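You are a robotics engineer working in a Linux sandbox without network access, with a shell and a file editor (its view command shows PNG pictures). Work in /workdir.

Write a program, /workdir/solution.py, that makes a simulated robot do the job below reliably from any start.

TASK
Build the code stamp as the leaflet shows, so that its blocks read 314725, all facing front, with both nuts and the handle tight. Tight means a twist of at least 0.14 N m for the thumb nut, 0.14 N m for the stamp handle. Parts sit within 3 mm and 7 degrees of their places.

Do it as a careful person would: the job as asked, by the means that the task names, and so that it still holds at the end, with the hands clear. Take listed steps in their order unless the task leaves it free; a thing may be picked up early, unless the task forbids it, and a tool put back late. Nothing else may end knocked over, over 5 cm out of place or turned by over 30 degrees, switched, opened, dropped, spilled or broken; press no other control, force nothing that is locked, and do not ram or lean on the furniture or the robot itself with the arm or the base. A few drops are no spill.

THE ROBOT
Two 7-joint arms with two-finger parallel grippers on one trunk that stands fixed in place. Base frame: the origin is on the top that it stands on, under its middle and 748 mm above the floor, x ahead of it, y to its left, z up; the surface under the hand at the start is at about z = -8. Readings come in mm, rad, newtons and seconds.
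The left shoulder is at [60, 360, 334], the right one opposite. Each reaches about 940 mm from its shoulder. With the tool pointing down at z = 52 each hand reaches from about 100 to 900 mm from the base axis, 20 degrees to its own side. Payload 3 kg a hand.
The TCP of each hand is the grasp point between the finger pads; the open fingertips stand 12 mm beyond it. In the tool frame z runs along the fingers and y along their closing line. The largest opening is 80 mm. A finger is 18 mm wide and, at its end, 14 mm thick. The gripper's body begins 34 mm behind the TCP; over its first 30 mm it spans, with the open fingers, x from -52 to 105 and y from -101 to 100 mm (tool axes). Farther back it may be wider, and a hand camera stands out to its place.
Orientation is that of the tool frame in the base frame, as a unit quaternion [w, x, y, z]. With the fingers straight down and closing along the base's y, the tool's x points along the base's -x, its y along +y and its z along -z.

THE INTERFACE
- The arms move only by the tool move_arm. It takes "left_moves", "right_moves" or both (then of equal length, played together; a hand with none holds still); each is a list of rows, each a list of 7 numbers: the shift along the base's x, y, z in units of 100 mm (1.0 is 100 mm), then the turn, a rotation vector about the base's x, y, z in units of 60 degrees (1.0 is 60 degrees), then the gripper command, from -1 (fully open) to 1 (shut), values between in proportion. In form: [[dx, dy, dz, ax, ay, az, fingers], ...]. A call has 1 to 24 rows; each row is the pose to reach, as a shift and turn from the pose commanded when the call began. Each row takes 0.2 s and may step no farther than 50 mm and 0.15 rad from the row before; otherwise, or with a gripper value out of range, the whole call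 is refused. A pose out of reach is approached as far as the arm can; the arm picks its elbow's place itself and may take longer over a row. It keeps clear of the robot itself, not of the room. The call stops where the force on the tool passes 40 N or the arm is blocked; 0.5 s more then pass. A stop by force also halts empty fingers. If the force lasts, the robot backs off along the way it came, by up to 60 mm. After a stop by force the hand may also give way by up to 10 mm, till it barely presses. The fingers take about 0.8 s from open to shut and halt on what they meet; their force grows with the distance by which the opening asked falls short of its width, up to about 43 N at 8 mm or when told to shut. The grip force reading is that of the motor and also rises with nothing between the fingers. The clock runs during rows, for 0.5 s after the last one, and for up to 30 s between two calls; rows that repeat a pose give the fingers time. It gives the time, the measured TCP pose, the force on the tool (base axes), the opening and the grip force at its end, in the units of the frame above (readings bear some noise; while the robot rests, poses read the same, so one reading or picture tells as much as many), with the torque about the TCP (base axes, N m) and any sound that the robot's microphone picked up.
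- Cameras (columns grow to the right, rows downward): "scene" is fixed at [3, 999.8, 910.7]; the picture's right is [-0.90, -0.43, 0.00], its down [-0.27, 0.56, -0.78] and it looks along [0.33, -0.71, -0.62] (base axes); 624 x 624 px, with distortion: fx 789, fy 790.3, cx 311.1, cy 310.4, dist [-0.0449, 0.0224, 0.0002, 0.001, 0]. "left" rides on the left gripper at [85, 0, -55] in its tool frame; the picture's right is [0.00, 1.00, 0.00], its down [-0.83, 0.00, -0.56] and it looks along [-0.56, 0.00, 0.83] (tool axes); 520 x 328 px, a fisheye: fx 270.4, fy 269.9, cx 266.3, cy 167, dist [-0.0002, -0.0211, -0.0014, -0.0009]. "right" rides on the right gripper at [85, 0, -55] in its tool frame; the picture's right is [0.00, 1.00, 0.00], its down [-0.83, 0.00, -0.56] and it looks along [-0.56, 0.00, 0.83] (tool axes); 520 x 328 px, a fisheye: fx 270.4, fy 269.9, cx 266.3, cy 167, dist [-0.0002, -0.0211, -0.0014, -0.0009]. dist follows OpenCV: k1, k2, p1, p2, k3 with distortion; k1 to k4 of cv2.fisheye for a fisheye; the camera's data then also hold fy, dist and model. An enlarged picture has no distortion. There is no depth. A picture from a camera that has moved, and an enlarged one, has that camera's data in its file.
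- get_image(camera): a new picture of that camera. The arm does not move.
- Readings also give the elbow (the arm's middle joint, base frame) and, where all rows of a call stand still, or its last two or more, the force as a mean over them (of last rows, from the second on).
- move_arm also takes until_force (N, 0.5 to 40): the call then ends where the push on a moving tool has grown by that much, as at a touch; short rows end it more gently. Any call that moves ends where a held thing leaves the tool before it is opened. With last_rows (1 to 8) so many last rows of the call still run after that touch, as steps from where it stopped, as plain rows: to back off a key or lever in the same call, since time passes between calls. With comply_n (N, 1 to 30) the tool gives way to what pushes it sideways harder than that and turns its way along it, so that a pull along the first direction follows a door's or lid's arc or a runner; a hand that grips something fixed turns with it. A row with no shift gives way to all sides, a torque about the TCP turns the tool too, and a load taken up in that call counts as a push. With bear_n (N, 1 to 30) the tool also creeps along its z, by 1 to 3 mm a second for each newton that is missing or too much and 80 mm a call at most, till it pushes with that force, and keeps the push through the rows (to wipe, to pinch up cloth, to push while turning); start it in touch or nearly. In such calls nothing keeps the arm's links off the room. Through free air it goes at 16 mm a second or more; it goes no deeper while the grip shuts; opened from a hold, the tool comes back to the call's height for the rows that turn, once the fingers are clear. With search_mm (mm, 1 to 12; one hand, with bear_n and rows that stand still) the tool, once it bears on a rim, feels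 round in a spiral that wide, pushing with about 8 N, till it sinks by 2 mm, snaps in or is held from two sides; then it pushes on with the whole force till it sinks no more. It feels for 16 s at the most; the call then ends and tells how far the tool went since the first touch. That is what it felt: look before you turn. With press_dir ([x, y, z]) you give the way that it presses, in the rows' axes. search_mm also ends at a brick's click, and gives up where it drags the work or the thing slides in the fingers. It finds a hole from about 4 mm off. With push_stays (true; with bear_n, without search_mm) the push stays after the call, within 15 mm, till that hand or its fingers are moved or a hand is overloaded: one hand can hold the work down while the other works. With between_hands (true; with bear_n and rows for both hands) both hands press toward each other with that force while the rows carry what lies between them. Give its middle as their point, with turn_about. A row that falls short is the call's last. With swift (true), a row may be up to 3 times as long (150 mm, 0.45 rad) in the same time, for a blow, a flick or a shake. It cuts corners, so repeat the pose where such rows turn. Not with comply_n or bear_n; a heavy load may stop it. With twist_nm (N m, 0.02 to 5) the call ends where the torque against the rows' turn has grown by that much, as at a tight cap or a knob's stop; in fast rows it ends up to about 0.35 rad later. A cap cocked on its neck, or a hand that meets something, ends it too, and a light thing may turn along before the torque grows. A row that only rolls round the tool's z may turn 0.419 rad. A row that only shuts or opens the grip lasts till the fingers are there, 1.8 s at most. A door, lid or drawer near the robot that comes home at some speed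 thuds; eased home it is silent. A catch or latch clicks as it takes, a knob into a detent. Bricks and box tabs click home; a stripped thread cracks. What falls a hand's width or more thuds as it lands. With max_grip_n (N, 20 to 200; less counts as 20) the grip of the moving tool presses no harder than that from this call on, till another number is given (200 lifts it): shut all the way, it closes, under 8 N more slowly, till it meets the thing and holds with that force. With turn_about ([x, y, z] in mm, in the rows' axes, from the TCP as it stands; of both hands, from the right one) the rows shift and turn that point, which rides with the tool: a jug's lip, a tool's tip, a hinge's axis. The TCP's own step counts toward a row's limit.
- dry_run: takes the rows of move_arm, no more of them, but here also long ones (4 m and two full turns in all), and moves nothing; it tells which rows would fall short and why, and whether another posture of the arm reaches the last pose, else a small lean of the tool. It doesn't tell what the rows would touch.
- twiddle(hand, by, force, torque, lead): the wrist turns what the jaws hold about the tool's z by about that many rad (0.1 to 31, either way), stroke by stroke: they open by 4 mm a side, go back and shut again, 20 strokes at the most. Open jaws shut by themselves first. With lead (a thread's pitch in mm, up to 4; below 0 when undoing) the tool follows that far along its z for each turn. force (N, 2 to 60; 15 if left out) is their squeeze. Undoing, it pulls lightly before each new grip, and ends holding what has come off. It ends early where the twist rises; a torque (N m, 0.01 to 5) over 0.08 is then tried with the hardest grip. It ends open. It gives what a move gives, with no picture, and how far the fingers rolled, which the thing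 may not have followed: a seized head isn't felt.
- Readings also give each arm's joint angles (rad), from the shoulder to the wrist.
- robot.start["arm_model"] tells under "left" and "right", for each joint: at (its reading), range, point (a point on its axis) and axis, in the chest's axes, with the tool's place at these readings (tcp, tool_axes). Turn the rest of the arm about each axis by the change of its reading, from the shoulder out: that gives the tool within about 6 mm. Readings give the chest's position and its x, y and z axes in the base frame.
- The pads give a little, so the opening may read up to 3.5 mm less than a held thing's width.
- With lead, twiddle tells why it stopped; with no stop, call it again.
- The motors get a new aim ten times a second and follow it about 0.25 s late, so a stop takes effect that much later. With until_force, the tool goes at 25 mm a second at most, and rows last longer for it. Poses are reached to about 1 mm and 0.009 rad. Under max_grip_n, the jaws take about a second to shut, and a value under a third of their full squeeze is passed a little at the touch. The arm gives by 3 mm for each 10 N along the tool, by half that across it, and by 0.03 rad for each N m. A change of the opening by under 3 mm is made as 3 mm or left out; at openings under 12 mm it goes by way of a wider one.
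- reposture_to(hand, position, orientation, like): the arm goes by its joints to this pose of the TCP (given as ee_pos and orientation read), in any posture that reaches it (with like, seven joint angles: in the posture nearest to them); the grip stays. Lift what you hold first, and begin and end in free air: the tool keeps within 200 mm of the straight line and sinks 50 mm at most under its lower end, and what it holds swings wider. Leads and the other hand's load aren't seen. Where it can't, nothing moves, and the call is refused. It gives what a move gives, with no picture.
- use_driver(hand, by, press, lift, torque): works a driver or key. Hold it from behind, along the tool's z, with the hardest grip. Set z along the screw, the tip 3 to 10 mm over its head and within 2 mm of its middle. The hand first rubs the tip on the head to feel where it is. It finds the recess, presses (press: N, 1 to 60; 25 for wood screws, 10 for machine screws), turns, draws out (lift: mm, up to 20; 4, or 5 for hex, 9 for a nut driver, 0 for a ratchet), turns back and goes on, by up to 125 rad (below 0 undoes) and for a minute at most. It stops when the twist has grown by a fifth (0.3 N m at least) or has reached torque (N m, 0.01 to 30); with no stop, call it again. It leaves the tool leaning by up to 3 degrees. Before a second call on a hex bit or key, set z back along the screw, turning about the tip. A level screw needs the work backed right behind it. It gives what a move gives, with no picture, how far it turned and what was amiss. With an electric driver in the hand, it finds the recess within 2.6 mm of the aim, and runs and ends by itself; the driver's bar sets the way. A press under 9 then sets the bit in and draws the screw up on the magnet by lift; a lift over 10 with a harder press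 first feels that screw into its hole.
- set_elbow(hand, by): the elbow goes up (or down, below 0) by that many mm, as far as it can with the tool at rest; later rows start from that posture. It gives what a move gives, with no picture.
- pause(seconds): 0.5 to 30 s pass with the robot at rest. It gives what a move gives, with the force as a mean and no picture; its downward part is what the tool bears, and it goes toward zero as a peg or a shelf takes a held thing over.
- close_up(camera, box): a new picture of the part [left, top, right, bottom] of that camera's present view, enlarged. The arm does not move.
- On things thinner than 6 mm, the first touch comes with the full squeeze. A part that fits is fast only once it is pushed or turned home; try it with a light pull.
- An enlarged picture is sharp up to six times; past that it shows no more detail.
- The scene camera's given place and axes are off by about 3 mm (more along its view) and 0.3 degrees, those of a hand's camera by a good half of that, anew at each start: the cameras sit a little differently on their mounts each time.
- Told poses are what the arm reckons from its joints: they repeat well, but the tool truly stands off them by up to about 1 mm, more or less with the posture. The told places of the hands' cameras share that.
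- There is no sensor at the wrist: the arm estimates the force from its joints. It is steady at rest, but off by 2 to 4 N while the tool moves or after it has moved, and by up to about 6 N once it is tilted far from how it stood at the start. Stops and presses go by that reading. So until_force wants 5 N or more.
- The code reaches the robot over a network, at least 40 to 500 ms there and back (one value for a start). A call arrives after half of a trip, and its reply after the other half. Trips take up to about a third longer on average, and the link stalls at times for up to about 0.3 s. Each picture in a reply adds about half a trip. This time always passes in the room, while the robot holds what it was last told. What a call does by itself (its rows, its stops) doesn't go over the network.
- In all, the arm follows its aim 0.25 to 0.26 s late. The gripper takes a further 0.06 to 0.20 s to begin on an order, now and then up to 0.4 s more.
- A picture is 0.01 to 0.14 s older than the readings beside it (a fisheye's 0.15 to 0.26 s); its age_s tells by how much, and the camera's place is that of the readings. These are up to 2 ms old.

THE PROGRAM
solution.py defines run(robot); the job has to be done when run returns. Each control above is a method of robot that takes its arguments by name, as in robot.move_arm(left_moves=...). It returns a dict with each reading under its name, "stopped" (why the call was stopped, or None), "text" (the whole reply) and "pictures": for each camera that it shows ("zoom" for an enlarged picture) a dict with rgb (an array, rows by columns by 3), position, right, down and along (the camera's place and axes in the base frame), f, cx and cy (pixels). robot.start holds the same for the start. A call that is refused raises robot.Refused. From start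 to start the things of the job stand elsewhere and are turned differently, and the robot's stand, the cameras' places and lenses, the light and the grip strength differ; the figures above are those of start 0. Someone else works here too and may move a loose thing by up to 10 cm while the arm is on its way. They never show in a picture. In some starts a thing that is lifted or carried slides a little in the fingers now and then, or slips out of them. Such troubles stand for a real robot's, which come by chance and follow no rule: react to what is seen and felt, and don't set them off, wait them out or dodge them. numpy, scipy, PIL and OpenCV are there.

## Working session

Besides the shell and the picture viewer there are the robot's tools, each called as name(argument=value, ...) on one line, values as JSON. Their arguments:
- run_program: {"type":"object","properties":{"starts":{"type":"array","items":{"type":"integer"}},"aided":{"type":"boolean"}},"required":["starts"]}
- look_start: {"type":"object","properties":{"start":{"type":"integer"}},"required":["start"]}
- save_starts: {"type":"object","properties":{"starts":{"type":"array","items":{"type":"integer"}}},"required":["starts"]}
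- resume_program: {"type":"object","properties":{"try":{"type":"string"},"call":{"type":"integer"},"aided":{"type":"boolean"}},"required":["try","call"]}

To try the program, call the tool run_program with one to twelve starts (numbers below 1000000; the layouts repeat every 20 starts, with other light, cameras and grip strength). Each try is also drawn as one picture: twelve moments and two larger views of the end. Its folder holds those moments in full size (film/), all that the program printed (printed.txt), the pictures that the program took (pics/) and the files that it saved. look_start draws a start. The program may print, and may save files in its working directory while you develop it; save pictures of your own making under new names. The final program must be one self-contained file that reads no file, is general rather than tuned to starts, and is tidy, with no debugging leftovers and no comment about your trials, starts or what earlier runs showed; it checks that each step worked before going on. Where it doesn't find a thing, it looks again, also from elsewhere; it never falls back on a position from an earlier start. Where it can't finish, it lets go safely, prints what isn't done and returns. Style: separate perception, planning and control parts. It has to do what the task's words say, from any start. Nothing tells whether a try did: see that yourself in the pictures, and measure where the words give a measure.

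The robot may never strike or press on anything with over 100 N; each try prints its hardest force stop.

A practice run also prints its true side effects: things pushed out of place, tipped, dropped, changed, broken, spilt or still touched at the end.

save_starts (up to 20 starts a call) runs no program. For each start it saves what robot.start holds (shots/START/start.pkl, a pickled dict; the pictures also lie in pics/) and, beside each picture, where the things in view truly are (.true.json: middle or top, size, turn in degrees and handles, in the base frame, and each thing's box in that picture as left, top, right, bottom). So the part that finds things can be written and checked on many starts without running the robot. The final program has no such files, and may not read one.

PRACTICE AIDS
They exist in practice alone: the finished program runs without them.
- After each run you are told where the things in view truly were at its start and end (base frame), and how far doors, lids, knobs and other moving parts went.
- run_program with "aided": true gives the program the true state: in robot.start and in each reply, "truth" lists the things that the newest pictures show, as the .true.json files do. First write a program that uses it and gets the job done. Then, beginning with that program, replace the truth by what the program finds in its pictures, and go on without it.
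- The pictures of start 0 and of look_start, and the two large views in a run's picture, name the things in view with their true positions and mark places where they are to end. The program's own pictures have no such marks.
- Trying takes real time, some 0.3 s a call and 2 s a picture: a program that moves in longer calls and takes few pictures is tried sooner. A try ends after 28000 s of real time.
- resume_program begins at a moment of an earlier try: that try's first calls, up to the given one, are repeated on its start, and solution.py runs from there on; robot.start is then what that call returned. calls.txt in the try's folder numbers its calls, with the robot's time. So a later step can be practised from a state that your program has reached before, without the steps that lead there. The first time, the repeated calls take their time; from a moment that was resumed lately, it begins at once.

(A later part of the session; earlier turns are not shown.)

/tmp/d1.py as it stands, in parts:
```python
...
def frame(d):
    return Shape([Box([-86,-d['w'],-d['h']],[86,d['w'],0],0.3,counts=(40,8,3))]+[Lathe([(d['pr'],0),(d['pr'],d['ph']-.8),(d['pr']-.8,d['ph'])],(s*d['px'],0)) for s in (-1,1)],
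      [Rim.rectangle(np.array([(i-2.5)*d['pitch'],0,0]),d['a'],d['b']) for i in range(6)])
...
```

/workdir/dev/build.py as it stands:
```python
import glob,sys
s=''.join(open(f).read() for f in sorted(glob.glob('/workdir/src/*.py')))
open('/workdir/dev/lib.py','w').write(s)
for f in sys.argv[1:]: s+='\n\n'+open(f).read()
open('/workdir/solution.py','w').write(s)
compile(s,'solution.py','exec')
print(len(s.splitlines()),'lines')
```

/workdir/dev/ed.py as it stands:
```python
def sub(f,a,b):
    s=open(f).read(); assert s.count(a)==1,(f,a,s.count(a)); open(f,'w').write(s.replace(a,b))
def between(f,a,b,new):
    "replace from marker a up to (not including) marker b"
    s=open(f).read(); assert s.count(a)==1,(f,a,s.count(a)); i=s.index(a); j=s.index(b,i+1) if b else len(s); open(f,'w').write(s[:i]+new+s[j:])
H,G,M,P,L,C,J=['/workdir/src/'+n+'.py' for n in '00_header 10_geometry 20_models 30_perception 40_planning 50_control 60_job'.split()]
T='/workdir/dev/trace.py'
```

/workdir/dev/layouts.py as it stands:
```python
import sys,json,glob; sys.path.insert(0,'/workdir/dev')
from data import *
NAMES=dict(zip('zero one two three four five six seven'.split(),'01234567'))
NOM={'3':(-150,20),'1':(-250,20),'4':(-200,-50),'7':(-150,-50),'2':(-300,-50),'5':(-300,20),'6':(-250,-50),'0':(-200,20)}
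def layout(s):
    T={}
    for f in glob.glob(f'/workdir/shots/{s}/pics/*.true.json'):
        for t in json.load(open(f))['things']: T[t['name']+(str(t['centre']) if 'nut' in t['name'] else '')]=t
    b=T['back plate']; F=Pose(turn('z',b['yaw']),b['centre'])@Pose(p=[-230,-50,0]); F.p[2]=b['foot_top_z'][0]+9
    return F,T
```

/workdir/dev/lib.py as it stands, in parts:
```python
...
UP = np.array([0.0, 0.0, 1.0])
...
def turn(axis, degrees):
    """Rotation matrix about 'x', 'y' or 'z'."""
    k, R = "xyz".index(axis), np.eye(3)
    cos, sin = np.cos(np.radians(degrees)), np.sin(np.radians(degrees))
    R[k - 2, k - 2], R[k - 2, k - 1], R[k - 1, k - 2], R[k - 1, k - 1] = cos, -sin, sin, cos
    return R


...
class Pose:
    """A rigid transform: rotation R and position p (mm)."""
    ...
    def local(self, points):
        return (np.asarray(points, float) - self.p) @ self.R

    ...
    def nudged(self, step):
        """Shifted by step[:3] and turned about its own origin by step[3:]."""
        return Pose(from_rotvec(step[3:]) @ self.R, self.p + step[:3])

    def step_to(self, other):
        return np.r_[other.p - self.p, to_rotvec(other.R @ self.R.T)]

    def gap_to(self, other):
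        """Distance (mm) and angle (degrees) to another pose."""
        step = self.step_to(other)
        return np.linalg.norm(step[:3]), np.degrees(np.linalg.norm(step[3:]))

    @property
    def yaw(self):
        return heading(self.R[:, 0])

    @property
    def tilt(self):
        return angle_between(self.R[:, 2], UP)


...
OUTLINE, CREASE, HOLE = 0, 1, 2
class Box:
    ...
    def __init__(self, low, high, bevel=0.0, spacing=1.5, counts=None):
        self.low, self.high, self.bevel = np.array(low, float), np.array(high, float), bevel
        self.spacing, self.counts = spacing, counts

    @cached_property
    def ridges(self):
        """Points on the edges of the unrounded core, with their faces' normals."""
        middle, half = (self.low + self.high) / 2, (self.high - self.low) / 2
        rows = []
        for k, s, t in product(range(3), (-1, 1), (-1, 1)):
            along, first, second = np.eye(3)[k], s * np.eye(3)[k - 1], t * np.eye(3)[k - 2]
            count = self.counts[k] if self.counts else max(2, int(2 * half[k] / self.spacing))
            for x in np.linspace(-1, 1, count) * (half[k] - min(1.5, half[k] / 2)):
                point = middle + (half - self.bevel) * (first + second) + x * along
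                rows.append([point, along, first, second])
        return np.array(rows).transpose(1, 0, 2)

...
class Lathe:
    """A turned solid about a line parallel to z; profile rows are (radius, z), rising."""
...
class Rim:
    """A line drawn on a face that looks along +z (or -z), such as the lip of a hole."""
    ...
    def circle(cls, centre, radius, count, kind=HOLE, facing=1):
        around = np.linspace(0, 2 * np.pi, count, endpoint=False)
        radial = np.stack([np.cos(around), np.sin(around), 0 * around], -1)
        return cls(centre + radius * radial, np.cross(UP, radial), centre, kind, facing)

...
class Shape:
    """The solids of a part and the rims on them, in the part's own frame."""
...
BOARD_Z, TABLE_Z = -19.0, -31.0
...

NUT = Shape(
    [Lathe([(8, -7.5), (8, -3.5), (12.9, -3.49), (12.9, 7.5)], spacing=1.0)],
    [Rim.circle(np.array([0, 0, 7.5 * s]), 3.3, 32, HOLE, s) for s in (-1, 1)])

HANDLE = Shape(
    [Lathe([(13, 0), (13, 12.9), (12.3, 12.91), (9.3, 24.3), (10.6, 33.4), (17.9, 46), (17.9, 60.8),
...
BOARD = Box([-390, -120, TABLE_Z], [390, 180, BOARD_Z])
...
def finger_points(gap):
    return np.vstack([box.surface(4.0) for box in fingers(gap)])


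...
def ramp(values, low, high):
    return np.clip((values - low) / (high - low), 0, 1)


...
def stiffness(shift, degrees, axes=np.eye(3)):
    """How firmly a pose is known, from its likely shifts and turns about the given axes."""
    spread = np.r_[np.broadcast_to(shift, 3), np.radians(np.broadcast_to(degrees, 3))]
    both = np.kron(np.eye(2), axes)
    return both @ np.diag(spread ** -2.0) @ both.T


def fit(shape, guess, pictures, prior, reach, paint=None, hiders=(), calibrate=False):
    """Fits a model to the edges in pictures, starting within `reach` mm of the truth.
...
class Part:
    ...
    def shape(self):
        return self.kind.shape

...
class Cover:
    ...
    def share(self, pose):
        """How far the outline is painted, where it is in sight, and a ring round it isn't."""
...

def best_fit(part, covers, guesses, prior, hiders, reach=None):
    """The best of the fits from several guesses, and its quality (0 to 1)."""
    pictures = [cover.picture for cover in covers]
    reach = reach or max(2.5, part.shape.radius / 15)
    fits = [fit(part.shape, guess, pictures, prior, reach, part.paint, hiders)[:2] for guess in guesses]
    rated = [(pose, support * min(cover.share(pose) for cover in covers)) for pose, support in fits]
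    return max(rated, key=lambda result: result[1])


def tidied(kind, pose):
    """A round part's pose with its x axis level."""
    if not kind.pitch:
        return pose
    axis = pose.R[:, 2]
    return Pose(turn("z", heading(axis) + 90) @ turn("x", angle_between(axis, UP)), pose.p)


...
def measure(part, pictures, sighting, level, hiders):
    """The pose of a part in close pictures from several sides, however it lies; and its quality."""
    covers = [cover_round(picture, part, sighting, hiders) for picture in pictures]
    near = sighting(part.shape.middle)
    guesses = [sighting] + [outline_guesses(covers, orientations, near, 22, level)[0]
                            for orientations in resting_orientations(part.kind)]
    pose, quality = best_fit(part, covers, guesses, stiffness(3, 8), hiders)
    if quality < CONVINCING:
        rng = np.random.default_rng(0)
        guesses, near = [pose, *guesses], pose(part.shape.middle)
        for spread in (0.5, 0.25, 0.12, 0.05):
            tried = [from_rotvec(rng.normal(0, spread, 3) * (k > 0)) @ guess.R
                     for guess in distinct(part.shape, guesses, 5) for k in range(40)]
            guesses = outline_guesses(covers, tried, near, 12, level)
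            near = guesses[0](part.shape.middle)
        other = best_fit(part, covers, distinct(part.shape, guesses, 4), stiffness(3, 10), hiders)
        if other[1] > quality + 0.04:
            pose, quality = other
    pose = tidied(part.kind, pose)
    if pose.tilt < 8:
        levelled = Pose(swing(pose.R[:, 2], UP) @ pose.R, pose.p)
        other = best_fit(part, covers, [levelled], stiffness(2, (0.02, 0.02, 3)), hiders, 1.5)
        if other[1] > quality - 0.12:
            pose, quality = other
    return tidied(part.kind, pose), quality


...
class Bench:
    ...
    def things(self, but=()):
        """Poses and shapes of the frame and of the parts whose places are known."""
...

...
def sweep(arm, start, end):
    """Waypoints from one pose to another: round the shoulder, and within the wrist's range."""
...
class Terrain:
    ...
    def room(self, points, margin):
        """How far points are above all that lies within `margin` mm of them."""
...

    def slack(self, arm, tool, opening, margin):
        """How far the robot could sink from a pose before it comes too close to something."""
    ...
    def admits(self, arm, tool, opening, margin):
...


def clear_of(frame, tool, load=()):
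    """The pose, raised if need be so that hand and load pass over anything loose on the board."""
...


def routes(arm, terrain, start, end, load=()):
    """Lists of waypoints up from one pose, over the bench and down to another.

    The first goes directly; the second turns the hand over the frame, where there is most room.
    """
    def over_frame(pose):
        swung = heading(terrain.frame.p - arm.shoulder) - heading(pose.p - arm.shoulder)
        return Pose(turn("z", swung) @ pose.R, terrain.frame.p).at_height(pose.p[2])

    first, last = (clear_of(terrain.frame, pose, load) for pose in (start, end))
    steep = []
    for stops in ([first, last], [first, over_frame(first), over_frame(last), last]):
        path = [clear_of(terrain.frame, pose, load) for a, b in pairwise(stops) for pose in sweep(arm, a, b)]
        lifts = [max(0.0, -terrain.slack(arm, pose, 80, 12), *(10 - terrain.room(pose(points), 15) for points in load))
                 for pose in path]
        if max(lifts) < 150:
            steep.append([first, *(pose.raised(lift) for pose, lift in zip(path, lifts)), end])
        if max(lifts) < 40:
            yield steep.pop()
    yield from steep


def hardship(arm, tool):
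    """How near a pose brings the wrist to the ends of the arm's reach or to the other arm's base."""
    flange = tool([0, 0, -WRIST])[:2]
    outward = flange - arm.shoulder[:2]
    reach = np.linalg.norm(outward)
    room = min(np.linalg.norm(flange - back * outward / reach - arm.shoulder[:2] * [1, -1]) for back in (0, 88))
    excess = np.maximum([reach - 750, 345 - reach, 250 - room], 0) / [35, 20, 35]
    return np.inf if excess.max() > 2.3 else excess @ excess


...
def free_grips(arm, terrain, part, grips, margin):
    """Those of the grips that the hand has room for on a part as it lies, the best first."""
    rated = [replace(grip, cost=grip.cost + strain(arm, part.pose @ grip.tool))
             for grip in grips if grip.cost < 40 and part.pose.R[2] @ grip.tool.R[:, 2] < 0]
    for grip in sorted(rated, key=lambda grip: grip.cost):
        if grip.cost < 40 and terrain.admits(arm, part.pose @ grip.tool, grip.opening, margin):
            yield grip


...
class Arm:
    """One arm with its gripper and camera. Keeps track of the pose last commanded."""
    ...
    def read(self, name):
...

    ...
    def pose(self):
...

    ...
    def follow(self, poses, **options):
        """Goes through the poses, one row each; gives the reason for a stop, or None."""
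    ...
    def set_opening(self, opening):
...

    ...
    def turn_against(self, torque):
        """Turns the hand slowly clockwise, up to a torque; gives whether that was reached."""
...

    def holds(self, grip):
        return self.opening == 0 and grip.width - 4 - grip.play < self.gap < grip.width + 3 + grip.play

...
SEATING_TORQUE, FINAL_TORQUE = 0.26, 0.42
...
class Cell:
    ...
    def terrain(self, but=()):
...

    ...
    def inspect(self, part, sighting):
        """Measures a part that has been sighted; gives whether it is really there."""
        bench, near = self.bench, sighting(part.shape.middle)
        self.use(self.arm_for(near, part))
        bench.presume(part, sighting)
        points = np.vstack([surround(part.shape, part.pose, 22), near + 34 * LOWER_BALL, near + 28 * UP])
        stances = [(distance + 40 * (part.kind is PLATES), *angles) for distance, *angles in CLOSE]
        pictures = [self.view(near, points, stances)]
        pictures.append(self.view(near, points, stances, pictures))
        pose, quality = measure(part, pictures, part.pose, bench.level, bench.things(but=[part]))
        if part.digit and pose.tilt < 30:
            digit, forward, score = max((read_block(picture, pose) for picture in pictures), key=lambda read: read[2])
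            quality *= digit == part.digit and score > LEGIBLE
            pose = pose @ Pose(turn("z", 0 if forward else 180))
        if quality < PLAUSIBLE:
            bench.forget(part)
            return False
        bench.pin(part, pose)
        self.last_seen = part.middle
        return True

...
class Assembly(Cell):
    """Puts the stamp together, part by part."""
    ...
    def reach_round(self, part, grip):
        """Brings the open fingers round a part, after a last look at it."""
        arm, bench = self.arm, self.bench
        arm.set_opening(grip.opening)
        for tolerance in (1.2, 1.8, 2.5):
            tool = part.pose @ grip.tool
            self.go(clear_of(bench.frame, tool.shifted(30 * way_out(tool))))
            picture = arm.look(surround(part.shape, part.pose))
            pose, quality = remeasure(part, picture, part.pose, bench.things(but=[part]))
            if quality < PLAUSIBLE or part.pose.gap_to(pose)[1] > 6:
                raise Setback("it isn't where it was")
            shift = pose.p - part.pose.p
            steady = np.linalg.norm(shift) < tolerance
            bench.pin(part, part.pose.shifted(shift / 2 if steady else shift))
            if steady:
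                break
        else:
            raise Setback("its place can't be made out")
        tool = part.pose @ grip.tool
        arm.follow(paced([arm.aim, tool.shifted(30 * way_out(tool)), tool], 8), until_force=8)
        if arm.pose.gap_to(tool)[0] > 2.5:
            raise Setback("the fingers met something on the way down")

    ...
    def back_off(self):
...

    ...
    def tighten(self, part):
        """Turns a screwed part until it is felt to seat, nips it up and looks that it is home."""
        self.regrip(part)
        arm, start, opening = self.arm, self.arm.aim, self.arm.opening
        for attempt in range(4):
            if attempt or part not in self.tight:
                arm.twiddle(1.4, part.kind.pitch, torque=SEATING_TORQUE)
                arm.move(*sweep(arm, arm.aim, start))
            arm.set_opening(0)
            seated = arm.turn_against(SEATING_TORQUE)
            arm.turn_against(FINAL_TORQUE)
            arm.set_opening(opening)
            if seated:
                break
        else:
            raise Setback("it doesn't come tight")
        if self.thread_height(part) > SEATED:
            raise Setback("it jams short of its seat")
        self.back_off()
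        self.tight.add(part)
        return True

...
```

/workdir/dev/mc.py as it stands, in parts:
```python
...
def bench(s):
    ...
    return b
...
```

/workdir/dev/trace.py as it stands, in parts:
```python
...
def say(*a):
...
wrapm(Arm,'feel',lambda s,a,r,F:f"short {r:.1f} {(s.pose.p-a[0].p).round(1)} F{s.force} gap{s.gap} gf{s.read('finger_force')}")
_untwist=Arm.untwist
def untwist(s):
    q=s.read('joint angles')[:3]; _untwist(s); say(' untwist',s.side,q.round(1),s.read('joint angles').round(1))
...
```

```bash
cd /workdir && cat > /tmp/e.py <<'E'
from ed import *
between(M,'NUT = Shape(','HANDLE = Shape(','''NUT = Shape(
    [Lathe([(7.5, -7.5), (7.5, -3.5), (12.9, -3.49), (12.9, 7.5)], spacing=1.0)],
    [Rim.circle(7.5 * UP, 3.3, 32), Rim.circle(-7.5 * UP, 4.2, 32, CREASE, -1)])

''')
between(P,'def best_fit(','def tidied(','''def best_fit(part, covers, guesses, prior, hiders, reach=None, floor=-np.inf):
    """The best of the fits from several guesses, and its quality (0 to 1), which falls under the floor."""
    pictures = [cover.picture for cover in covers]
    reach = reach or max(2.5, part.shape.radius / 15)
    fits = [fit(part.shape, guess, pictures, prior, reach, part.paint, hiders)[:2] for guess in guesses]
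    rated = [(pose, support * np.mean([cover.share(pose) for cover in covers])
              * ramp(pose(part.shape.corners)[:, 2].min() - floor, -8, -2)) for pose, support in fits]
    return max(rated, key=lambda result: result[1])


''')
sub(P,"best_fit(part, covers, guesses, stiffness(3, 8), hiders)","best_fit(part, covers, guesses, stiffness(3, 8), hiders, floor=level)")
sub(P,"stiffness(3, 10), hiders)","stiffness(3, 10), hiders, floor=level)")
sub(P,'''    @property
    def loose(self):''','''    def level_at(self, place):
        """The height of the board, or near its edge and beyond that of the table."""
        inside = np.all(np.abs(self.frame.local(place) - BOARD.middle)[:2] < BOARD.half[:2] - 20)
        return self.level + (0 if inside else TABLE_Z - BOARD_Z)

    @property
    def loose(self):''')
sub(G,"        self.spacing, self.counts = spacing, counts\n","        self.middle, self.half = (self.low + self.high) / 2, (self.high - self.low) / 2\n        self.spacing, self.counts = spacing, counts\n")
sub(G,"        middle, half = (self.low + self.high) / 2, (self.high - self.low) / 2\n        rows = []\n","        middle, half, rows = self.middle, self.half, []\n")
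sub(G,"        middle, half = (self.low + self.high) / 2, (self.high - self.low) / 2\n        beyond = np.abs(points - middle) - half + self.bevel","        beyond = np.abs(points - self.middle) - self.half + self.bevel")
sub(J,"part.pose, bench.level, bench.things(but=[part]))","part.pose, bench.level_at(near), bench.things(but=[part]))")
between(L,"    first, last = (clear_of(terrain.frame, pose, load) for pose in (start, end))","def hardship(",'''    def lift(pose):
        slacks = [terrain.slack(arm, pose, 80, 12), terrain.room(pose(finger_points(20)), 12)]
        return 8 - min(slacks + [terrain.room(pose(points), 15) for points in load])

    first, last = (clear_of(terrain.frame, pose, load) for pose in (start, end))
    steep = []
    for stops in ([first, last], [first, over_frame(first), over_frame(last), last]):
        path = [first, *(clear_of(terrain.frame, pose, load) for a, b in pairwise(stops) for pose in sweep(arm, a, b))]
        legs = [max(0.0, *(lift(a.nudged(a.step_to(b) * k / 3)) for k in (1, 2, 3))) for a, b in pairwise(path)]
        if max(legs) < 150:
            steep.append([*map(Pose.raised, path, np.maximum([0, *legs], [*legs, 0])), end])
        if max(legs) < 50:
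            yield steep.pop()
    yield from steep


''')
sub(L,'''        if grip.cost < 40 and terrain.admits(arm, part.pose @ grip.tool, grip.opening, margin):
            yield grip''','''        tool = part.pose @ grip.tool
        if (grip.cost < 40 and terrain.admits(arm, tool, grip.opening, margin)
                and terrain.room(tool(finger_points(grip.width)), 1) > 0):
            yield grip''')
E
PYTHONPATH=dev python3 /tmp/e.py && python3 dev/build.py && (python3 dev/mc.py > /tmp/mc0.txt 2>&1; python3 dev/mc.py 'range(24,150)' > /tmp/mc1.txt 2>&1) & 
sleep 1; cd /workdir; grep -n "=====" runs/041_start112/trace.txt | tail -6; awk '/===== 10 /,/===== 13 /' runs/041_start112/trace.txt | cut -c1-190 | sed 's/  */ /g'
```

```text
2187 lines
235:[1073|1629s] ===== 9 install right thumb nut
267:[1213|1862s] ===== 10 tighten right thumb nut
273:[1230|1917s] ===== 11 tighten left thumb nut
279:[1246|1960s] ===== 12 tighten right thumb nut
291:[1276|2096s] ===== 13 install handle
314:[1361|2277s] ===== 14 tighten handle
[1213|1862s] ===== 10 tighten right thumb nut
[1219|1867s] remeasure#196 [73.5 -0.3 31. ][ 0.6 0.1 -0. ] d[-0.4 0.5 -0.2] q0.79 0.2s
[1221|1900s] twiddle 8.8 None ['fingers rolled: 8.796', 'strokes: 4'] [73.5 0.1 35.7][-179.6 0.5 6. ] 40.0
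[1225|1909s] move_arm 0 stopped in row 6 (left hand): the torque grew by the amount asked; the commanded pose [73.8 -0.2 36.9][179.9 -0. 136. ] 24.8
[1226|1913s] move_arm 0 None [73.7 -0.3 36.8][179.9 -0.1 82.2] 24.8
[1229|1915s] measure_on_axis#197 [73.6 -0. 30.1][0.1 0. 0. ] q0.66 0.3s
[1230|1917s] ===== 11 tighten left thumb nut
[1236|1923s] remeasure#198 [-74.1 0.6 31. ][ 0.1 0.7 -0.2] d[0.6 0.1 0.5] q0.94 0.2s
[1238|1942s] twiddle 8.8 the twist at the wrist rose to the torque asked for ['fingers rolled: 2.74', 'strokes: 3'] [-74.4 -0.2 36.7][179.9 0.2 33.9] 40.0
[1241|1949s] move_arm 0 stopped in row 4 (left hand): the torque grew by the amount asked; the commanded pose [-73.6 0.3 36.8][179.9 -0.1 156.8] 24.8
[1242|1956s] move_arm 0 None [-73.7 0.7 36.9][180. -0.3 103. ] 25.2
[1245|1958s] measure_on_axis#199 [-73.6 0.2 30.6][ 0.2 0.1 -0. ] q0.90 0.3s
[1246|1960s] ===== 12 tighten right thumb nut
[1250|1966s] untwist left [-0. -0. 0.9] [ 0.6 -0. 0.3 2.5 0. 0.7 -0.7]
[1256|1970s] remeasure#200 [74. -0.6 29.3][-0.2 -0.8 0. ] d[-0.6 -0.1 -0.8] q0.81 0.2s
[1259|1978s] move_arm 0 None [74.2 0.8 36.7][179.8 0. 96.1] 24.8
[1260|1983s] move_arm 0 None [74.3 0.6 36.6][179.9 0.1 42.1] 24.8
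[1262|2031s] twiddle 8.8 None ['fingers rolled: 8.796', 'strokes: 4'] [73.7 -1.1 36.7][-179.7 -0.5 78.3] 58.7
[1265|2040s] move_arm 0 None [73.8 0.1 36.3][179.8 0.2 96.2] 25.2
[1266|2044s] move_arm 0 None [74. -0.1 36.1][179.9 -0. 42.1] 25.2
[1268|2085s] twiddle 8.8 the twist at the wrist rose to the torque asked for ['fingers rolled: 5.568', 'strokes: 4'] [74.1 -1.2 36.1][-179.5 0.1 123.4] 40.0
[1271|2089s] move_arm 0 stopped in row 2 (left hand): the torque grew by the amount asked; the commanded pose [74. -0.1 36.3][-179.9 0.2 148.4] 25.2
[1272|2092s] move_arm 0 stopped in row 9 (left hand): the torque grew by the amount asked; the commanded pose [73.8 -0.3 36.4][180. -0.1 126.3] 24.8
[1275|2094s] measure_on_axis#201 [73.9 -0.7 27.2][0.2 0.1 0. ] q0.72 0.3s
[1276|2096s] ===== 13 install handle
```

```bash
cd /workdir && cat > dev/tight.py <<'E'
import sys,re,glob
for f in sorted(glob.glob(f'runs/{sys.argv[1]}_start*/trace.txt')):
    out=[];on=False
    for l in open(f):
        if '=====' in l:
            on='tighten' in l
            if on: out.append('| '+l.split()[4][0].upper())
        elif 'UNDO' in l: on=False
        elif on and ' twiddle ' in l: out.append('T'+re.search(r'rolled: ([-\d.]+)',l)[1][:3]+('*' if 'twist at' in l else ''))
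        elif on and ' move_arm ' in l: m=re.search(r'row (\d+)',l); out.append(m[1] if m else '-')
        elif on and 'STATIC' in l: out.append(l.split('STATIC')[1].strip())
    gf=re.findall(r'gf([\d.]+)',open(f).read())
    print(f.split('/')[1][9:],'gf',gf[-1],' '.join(out))
E
python3 dev/tight.py '04[01]'; grep -h UNDO runs/041*/trace.txt | cut -d' ' -f2- | sed 's/  */ /g' | head -40
```

```text
81 gf 28.5 | R T4.7* 4 3 | L T4.4* 5 6 | R 5 - | H T0.0* 3 4
82 gf 37.4 | R T4.9* 2 3 | L T6.4* 4 14 | R 3 - | H T0.0* 2 4
83 gf 23.5 | R T4.7* 9 - | L T4.3* 6 - | R 3 - | H T0.0* 3 3
86 gf 30.2 | R T8.7 3 - | L T8.7 2 12 | R 4 12 | H T0.0* 3 3
87 gf 22.2 | R T3.2* 7 13 | L T3.5* 7 - | R 3 - | H T0.0* 3 3
89 gf 21.8 | R T5.6* - - T0.3* - - T0.0* - - T0.0* 7 - | L T0.8* 3 - | R 9 - | H T0.0* 3 8
90 gf 25.1 | R T4.2* 2 11 | L T3.2* 8 11 | R 6 - | H T0.0* 2 3
91 gf 41.8 | R T3.2* 2 4 | L T4.4* 5 13 | R 5 3 | H T0.0* 3 3
95 gf 34.7 | R T5.6* 6 3 | L T8.7 2 5 | R 3 3 | H T0.0* 3 3
97 gf 24.7 | R T5.6* 6 3 | L T2.2* 2 11 | R 6 - | H T0.0* 3 5
100 gf 31.3 
104 gf 36.0 
105 gf 37.1 | R T2.4* 5 3 | L T0.8* 3 12 | R 6 3 | H T0.0* 3 3
108 gf 34.8 | R T3.3* 2 8 | L T8.7 2 18 | R - - T0.0* 2 8 | H T0.0* 3 3
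112 gf 24.0 | R T8.7 6 - | L T2.7* 4 - | R - - T8.7 - - T5.5* 2 9 | H T0.0* 3 3
113 gf 28.5 
114 gf 39.5 | R T8.7 - - T1.5* 2 3 | L T6.3* 6 15 | R 3 3 | H T3.4* 3 3
116 gf 30.2 | R T5.6* 6 - | L T6.6* 2 8 | R 3 8 | H T0.0* 3 6
118 gf 25.1 | R T5.1* 3 - | L T3.0* 2 9 | R 8 11
119 gf 26.0 | R T6.3* 5 - | L T8.7 8 - | R - - T8.7 5 - | H T0.0* 2 8
UNDO handle [-0.13 -0.34 -0.22 -0.32 -0.23 -0.12 -0.26 -0.11] gf 36.7
UNDO free 0.05 -0.12
UNDO right thumb nut [ 0.01 -0.25 -0.25 -0.3 -0.38 -0.32 -0.28 -0.34] gf 37.1
UNDO free 0.03 -0.13
UNDO left thumb nut the left arm was stopped: stopped in row 6 (left hand): the force on the tool passed its limit at 63 N (the readings are from after the stop); the commanded pose is now the measured one
UNDO handle [-0.14 -0.38 -0.31 -0.36 -0.21 -0.24 -0.24 -0.21] gf 34.7
UNDO free 0.08 0.04
UNDO right thumb nut [-0.16 -0.33 -0.37 -0.31 -0.33 -0.39 -0.33 -0.31] gf 35.4
UNDO free 0.04 0.08
UNDO left thumb nut [-0.09 -0.26 -0.3 -0.28 -0.24 -0.3 -0.24 -0.24] gf 35.3
UNDO free 0.01 0.01
UNDO handle [ 0.01 -0.2 -0.18 -0.21 -0.2 -0.21 -0.13 -0.09] gf 24.0
UNDO free 0.21 0.21
UNDO right thumb nut [ 0.04 0.03 -0.01 0.03 0. -0.08 -0.04 -0.02] gf 24.1
UNDO free -0.11 -0.08
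UNDO left thumb nut the left arm was stopped: stopped in row 6 (left hand): the force on the tool passed its limit at 74 N (the readings are from after the stop); the commanded pose is now the measured one
UNDO handle [ 0.12 -0.17 -0.12 -0.16 -0.16 -0.11 -0.07 -0.03] gf 39.5
UNDO free 0.17 0.16
UNDO right thumb nut [ 0.17 -0.05 -0.07 -0.04 -0.07 -0.01 0.02 0.13] gf 40.3
UNDO free 0.11 0.11
UNDO left thumb nut [ 0.15 -0.01 0.03 0.06 -0.06 -0.16 -0.16 -0.13] gf 39.9
UNDO free 0.01 0.0
UNDO handle [ 0.13 -0.08 -0.08 0.06 -0.03 -0.12 -0.04 -0.05] gf 30.5
UNDO free 0.06 0.07
UNDO right thumb nut [ 0.14 -0.11 0.05 0.12 0.11 0. -0.02 -0.01] gf 29.3
UNDO free 0.04 0.02
UNDO left thumb nut the left arm was stopped: stopped in row 9 (left hand): the force on the tool passed its limit at 67 N (the readings are from after the stop); the commanded pose is now the measured one
UNDO handle [-0.09 -0.29 -0.17 -0.17 -0.1 -0.14 -0.2 -0.2 ] gf 26.5
UNDO free -0.06 -0.13
UNDO right thumb nut [-0.01 -0.04 -0.11 -0.17 -0.32 -0.2 -0.14 -0.15] gf 26.1
UNDO free 0.03 -0.01
UNDO left thumb nut the left arm was stopped: stopped in row 6 (left hand): the force on the tool passed its limit at 74 N (the readings are from after the stop); the commanded pose is now the measured one
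```

```bash
cd /workdir && cat > /tmp/e.py <<'E'
from ed import *
sub(C,'''    def holds(self, grip):''','''    def unwind(self, opening):
        """Winds the shut hand up a little and opens it; gives the torque that was let off.

        The wrist's estimate drifts as the arm moves but is steady at rest, so this difference is true.
        """
        self.follow([self.aim @ Pose(turn("z", 1.5))])
        wound = self.read("ft_torque")
        self.set_opening(opening)
        return (self.read("ft_torque") - wound) @ self.aim.R[:, 2]

    def holds(self, grip):''')
sub(J,'''            arm.turn_against(FINAL_TORQUE)
            arm.set_opening(opening)
''','''            arm.turn_against(FINAL_TORQUE)
            arm.unwind(opening)
''')
sub(T,"_untwist=Arm.untwist\n",'''_unwind=Arm.unwind
def unwind(s,o):
    r=_unwind(s,o); say(f' STATIC <{r:.2f}>'); return r
Arm.unwind=unwind
_untwist=Arm.untwist
''')
E
PYTHONPATH=dev python3 /tmp/e.py; cat > /tmp/o.py <<'E'
MAXSET=12
_regrip=Assembly.regrip
def regrip(self,part):
    _regrip(self,part)
    if sys._getframe(1).f_code.co_name=='tighten':
        o=self.arm.opening
        for _ in range(2): self.arm.set_opening(0); self.arm.unwind(o)
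Assembly.regrip=regrip
_b3=Assembly.build
def b3(self):
    _b3(self)
    say('===== 15 tighten end')
    for part in self.bench.wanted[:6:-1]:
        try: self.regrip(part)
        except Setback as e: say('ERR',part.name,e); self.shunned=None; self.back_off(); continue
        o=self.arm.opening
        for _ in range(2): self.arm.set_opening(0); self.arm.unwind(o)
        self.back_off()
Assembly.build=b3
E
sleep 400; cat /tmp/mc0.txt /tmp/mc1.txt
```

```text
0 3r 1r 4r 7r 2r 5=r:F6w24l15/15c2 Bl Ll Rl Hl
1 3r 1r 4r 7r 2r 5r Bl Ll Rl H=l:F6w36l15/15c1
2 3r 1r 4r 7r 2r 5r Bl Ll Rl H=l:F6w36l15/15c1
3 3r 1r 4r 7r 2r 5=r:F6w24l15/15c2 Bl Ll Rl Hl
4 3r 1r 4r 7r 2r 5r Bl Ll R=l:F6w26l15/15c2 H=l:F6w36l15/15c1
5 3r 1r 4r 7r 2=r:F6w24l25/25c2 5r Br Ll Rl Hl
6 3r 1r 4r 7r 2=r:F6w24l15/15c2 5r Bl Ll Rl H=l:F6w36l15/15c1
7 3r 1r 4=r:R4w17l15/15c2,r:F6w24l0/0c0 7r 2=r:R4w17l10/10c4,r:F6w24l0/0c0 5r Bl Lr Rl H=l:F6w36l15/15c1
8 3r 1r 4r 7r 2=r:R4w17l20/20c4,r:F6w24l0/0c0 5r Bl Ll R=l:F6w26l15/15c2 H=l:F6w36l25/25c1
9 3r 1r 4r 7r 2=r:F6w24l15/15c3 5=r:F6w24l15/15c2 Bl Lr Rl H=l:F6w36l15/15c1
10 3r 1r 4r 7r 2=r:R4w17l10/10c3,r:F6w24l0/0c0 5r Br Ll Rl Hl
11 3r 1r 4r 7r 2r 5r Bl Ll Rl H=l:F6w36l15/15c1
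12 3r 1r 4r 7r 2r 5r Bl Ll Rl H=l:F6w36l15/15c1
13 3r 1r 4r 7r 2r 5r Bl Ll Rl H=l:F6w36l15/15c1
14 3r 1r 4r 7r 2=r:F6w24l15/15c2 5r Bl Ll Rl Hl
15 3r 1r 4r 7r 2r 5=r:F6w24l15/15c2 Bl Ll Rl Hl
16 3r 1r 4r 7r 2r 5r Bl Ll Rl H=l:F6w36l25/25c1
17 3r 1r 4r 7r 2=r:F6w24l25/25c2 5r Bl Ll Rl Hl
18 3r 1r 4r 7r 2=r:F6w24l15/15c3 5=r:F6w24l15/15c2 Bl Lr Rl H=l:F6w36l15/15c1
19 3r 1r 4r 7r 2r 5r Bl Ll R=l:F6w26l15/15c2 H=l:F6w36l25/25c1
ok   24 L7 block 7 f3 [23. 35.] ax-1 y68 r:S4w24l15/15c11 r:R4w24l25/41c4 r:R4w24l25/61c8 r:F6w24l0/0c2 4s
ok   25 L10 block 1 f3 [-169.   52.] ax54 y124 r:S4w17l0/0c6 r:R4w24l15/51c5 r:S4w24l20/20c3 r:R4w24l25/61c6 r:R4w24l5/5c2 r:F6w24l0/0c0 7s
ok   30 L2 block 4 f3 [-95.  65.] ax15 y84 r:R4w24l15/51c5 r:R4w24l25/61c7 r:R4w24l0/0c2 r:F6w24l0/0c0 3s
ok   32 L17 block 1 f3 [-283.   87.] ax108 y178 r:R4w24l20/46c6 r:S4w24l10/10c4 r:R4w24l25/61c4 r:F6w24l0/0c0 4s
ok   35 L2 block 7 f3 [38. 40.] ax-42 y27 r:S4w17l0/0c7 r:R4w24l20/46c4 r:R4w24l25/61c8 r:R4w24l0/0c2 r:F6w24l0/0c0 5s
ok   38 L4 block 2 f1 [-264.  -21.] ax51 y-129 r:S4w24l19/19c15 r:R4w24l25/61c6 r:R4w24l0/0c2 r:F6w24l0/0c0 3s
FAIL 41 L13 handle f1 [ 336. -120.] ax53 y143 l:none r:none 5s
ok   44 L13 block 1 f3 [-16.  59.] ax134 y-157 r:R4w24l20/46c6 r:S4w24l15/15c4 r:R4w24l25/61c5 r:F6w24l0/0c0 4s
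FAIL 45 L18 block 5 f2 [-277.  -36.] ax-71 y19 r:none l:none 4s
ok   48 L2 block 7 f1 [-175. -118.] ax97 y-83 r:S4w24l5/5c3 r:R4w24l25/61c6 r:R4w24l0/0c2 r:F6w24l0/0c0 4s
ok   49 L0 block 7 f3 [-202. -101.] ax132 y-159 r:R4w17l20/50c7 r:S4w17l5/5c5 r:R4w17l25/61c6 r:F6w24l0/0c0 4s
ok   50 L15 left thumb nut f2 [150.  56.] ax135 y-155 r:S4w26l0/0c8 r:R4w26l55/28c8 r:S4w26l5/5c3 r:R4w26l20/44c5 r:F6w26l0/0c0 11s
FAIL 53 L15 block 3 f2 [-118.  -48.] ax-109 y-19 r:none l:none 4s
ok   54 L6 block 4 f1 [-179.  -23.] ax166 y-14 r:S4w24l0/0c12 r:R4w24l25/61c7 r:R4w24l0/0c2 r:F6w24l0/0c0 3s
ok   55 L19 right thumb nut f2 [227.  17.] ax66 y135 l:S4w26l0/0c6 l:S4w26l0/0c7 l:R4w26l50/30c6 l:S4w26l20/20c5 l:R4w26l45/19c2 l:F6w26l0/0c0 14s
ok   61 L8 block 7 f3 [-164. -103.] ax-139 y-70 r:R4w24l40/26c6 r:S4w24l0/0c4 r:R4w24l25/61c6 r:F6w24l0/0c0 4s
ok   63 L9 block 5 f3 [-336.   19.] ax63 y133 r:S4w17l15/15c11 r:R4w24l20/46c5 r:S4w24l20/20c3 r:R4w24l25/61c7 r:F6w24l0/0c2 6s
ok   71 L19 block 4 f1 [-224.  -77.] ax-168 y12 r:S1w24l0/0c12 r:R4w24l25/61c7 r:R4w24l0/0c2 r:F6w24l0/0c0 4s
ok   88 L10 block 4 f3 [-227. -118.] ax-136 y-66 r:S4w24l15/15c18 r:R4w24l15/51c5 r:S4w24l20/20c3 r:R4w24l25/61c6 r:R4w24l5/5c2 r:F6w24l0/0c0 6s
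ok   91 L14 block 4 f1 [-156.  -88.] ax-155 y25 r:S4w24l10/10c4 r:R4w24l25/61c7 r:R4w24l5/5c2 r:F6w24l0/0c0 4s
ok   94 L0 block 4 f3 [-284.  -86.] ax85 y154 r:S4w17l0/0c10 r:R4w24l15/51c5 r:S4w24l20/20c3 r:R4w24l25/61c6 r:F6w24l0/0c1 6s
ok   96 L16 left thumb nut f2 [241.  11.] ax-123 y-54 l:S4w26l15/15c8 l:S4w26l0/0c8 l:R4w26l50/30c7 l:S4w26l5/5c3 l:R4w26l25/39c4 l:F6w26l0/0c0 15s
ok   99 L19 block 5 f3 [-315.   83.] ax-168 y-99 r:R4w17l20/50c5 r:S4w17l5/5c4 r:R4w17l25/61c6 r:F6w24l0/0c0 4s
FAIL 101 L6 handle f1 [113.  19.] ax-77 y13 l:none r:none 7s
ok   108 L0 right thumb nut f2 [197. -10.] ax33 y102 l:S4w26l0/0c7 l:S4w26l0/0c7 l:R4w26l50/30c7 l:R4w26l40/24c3 l:F6w26l0/0c0 13s
ok   109 L11 block 5 f1 [-333.   79.] ax-177 y3 r:S4w24l0/0c4 r:R4w24l25/61c7 r:R4w24l0/0c2 r:F6w24l0/0c0 3s
ok   112 L3 block 1 f3 [-224.   23.] ax-82 y-13 r:S4w24l0/0c4 r:R4w24l20/46c4 r:S4w24l20/20c3 r:R4w24l25/61c6 r:F6w24l0/0c1 6s
ok   113 L5 block 3 f3 [-64.  97.] ax21 y90 r:R4w17l25/45c6 r:S4w17l0/0c4 r:R4w17l25/61c6 r:F6w24l0/0c1 4s
ok   114 L3 left thumb nut f2 [101. -73.] ax-169 y-99 r:S4w26l0/0c7 r:S4w26l0/0c8 r:R4w26l50/30c7 r:S4w26l20/20c3 r:R4w26l20/44c5 r:F6w26l0/0c0 16s
ok   124 L17 left thumb nut f2 [ 159. -114.] ax-39 y31 l:R4w26l50/30c8 l:S4w26l5/5c3 l:R4w26l25/39c5 l:F6w26l0/0c0 7s
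ok   130 L14 block 2 f1 [-166.  -22.] ax-142 y38 r:S4w24l15/15c13 r:R4w24l25/61c7 r:R4w24l5/5c2 r:F6w24l0/0c0 3s
ok   135 L9 block 5 f3 [113.  21.] ax-43 y26 r:S4w24l0/0c2 r:R4w24l20/46c5 r:S4w24l20/20c3 r:R4w24l25/61c7 r:F6w24l0/0c2 6s
ok   139 L8 block 2 f3 [-214.   -7.] ax31 y100 r:S4w24l15/15c9 r:R4w24l15/51c5 r:R4w24l25/61c9 r:R4w24l0/0c2 r:F6w24l0/0c0 4s
ok   141 L7 left thumb nut f2 [186.  15.] ax-12 y58 r:S4w26l0/0c9 r:S4w26l0/0c7 r:R4w26l50/30c6 r:S4w26l10/10c2 r:R4w26l25/39c5 r:F6w26l0/0c0 15s
ok   149 L6 block 3 f3 [-59.  54.] ax-23 y46 r:R4w24l20/46c4 r:S4w24l0/0c1 r:R4w24l25/61c6 r:R4w24l0/0c2 r:F6w24l0/0c0 5s
('block', 0) 12 / 12 1.2; ('block', 1) 12 / 12 3.6; ('block', 2) 17 / 19 2.6; ('block', 3) 19 / 19 4.5; ('handle', 0) 7 / 7 1.0; ('handle', 1) 9 / 11 2.3; ('nut', 0) 12 / 12 1.0; ('nut', 1) 10 / 10 2.1; ('nut', 2) 7 / 7 5.4; ('plate', 0) 17 / 17 1.8; 
```

```bash
cd /workdir && python3 dev/build.py dev/trace.py /tmp/o.py && python3 -c "import ast;ast.parse(open('solution.py').read())" && cp /tmp/o.py dev/o_static.py
```

```text
2342 lines
```

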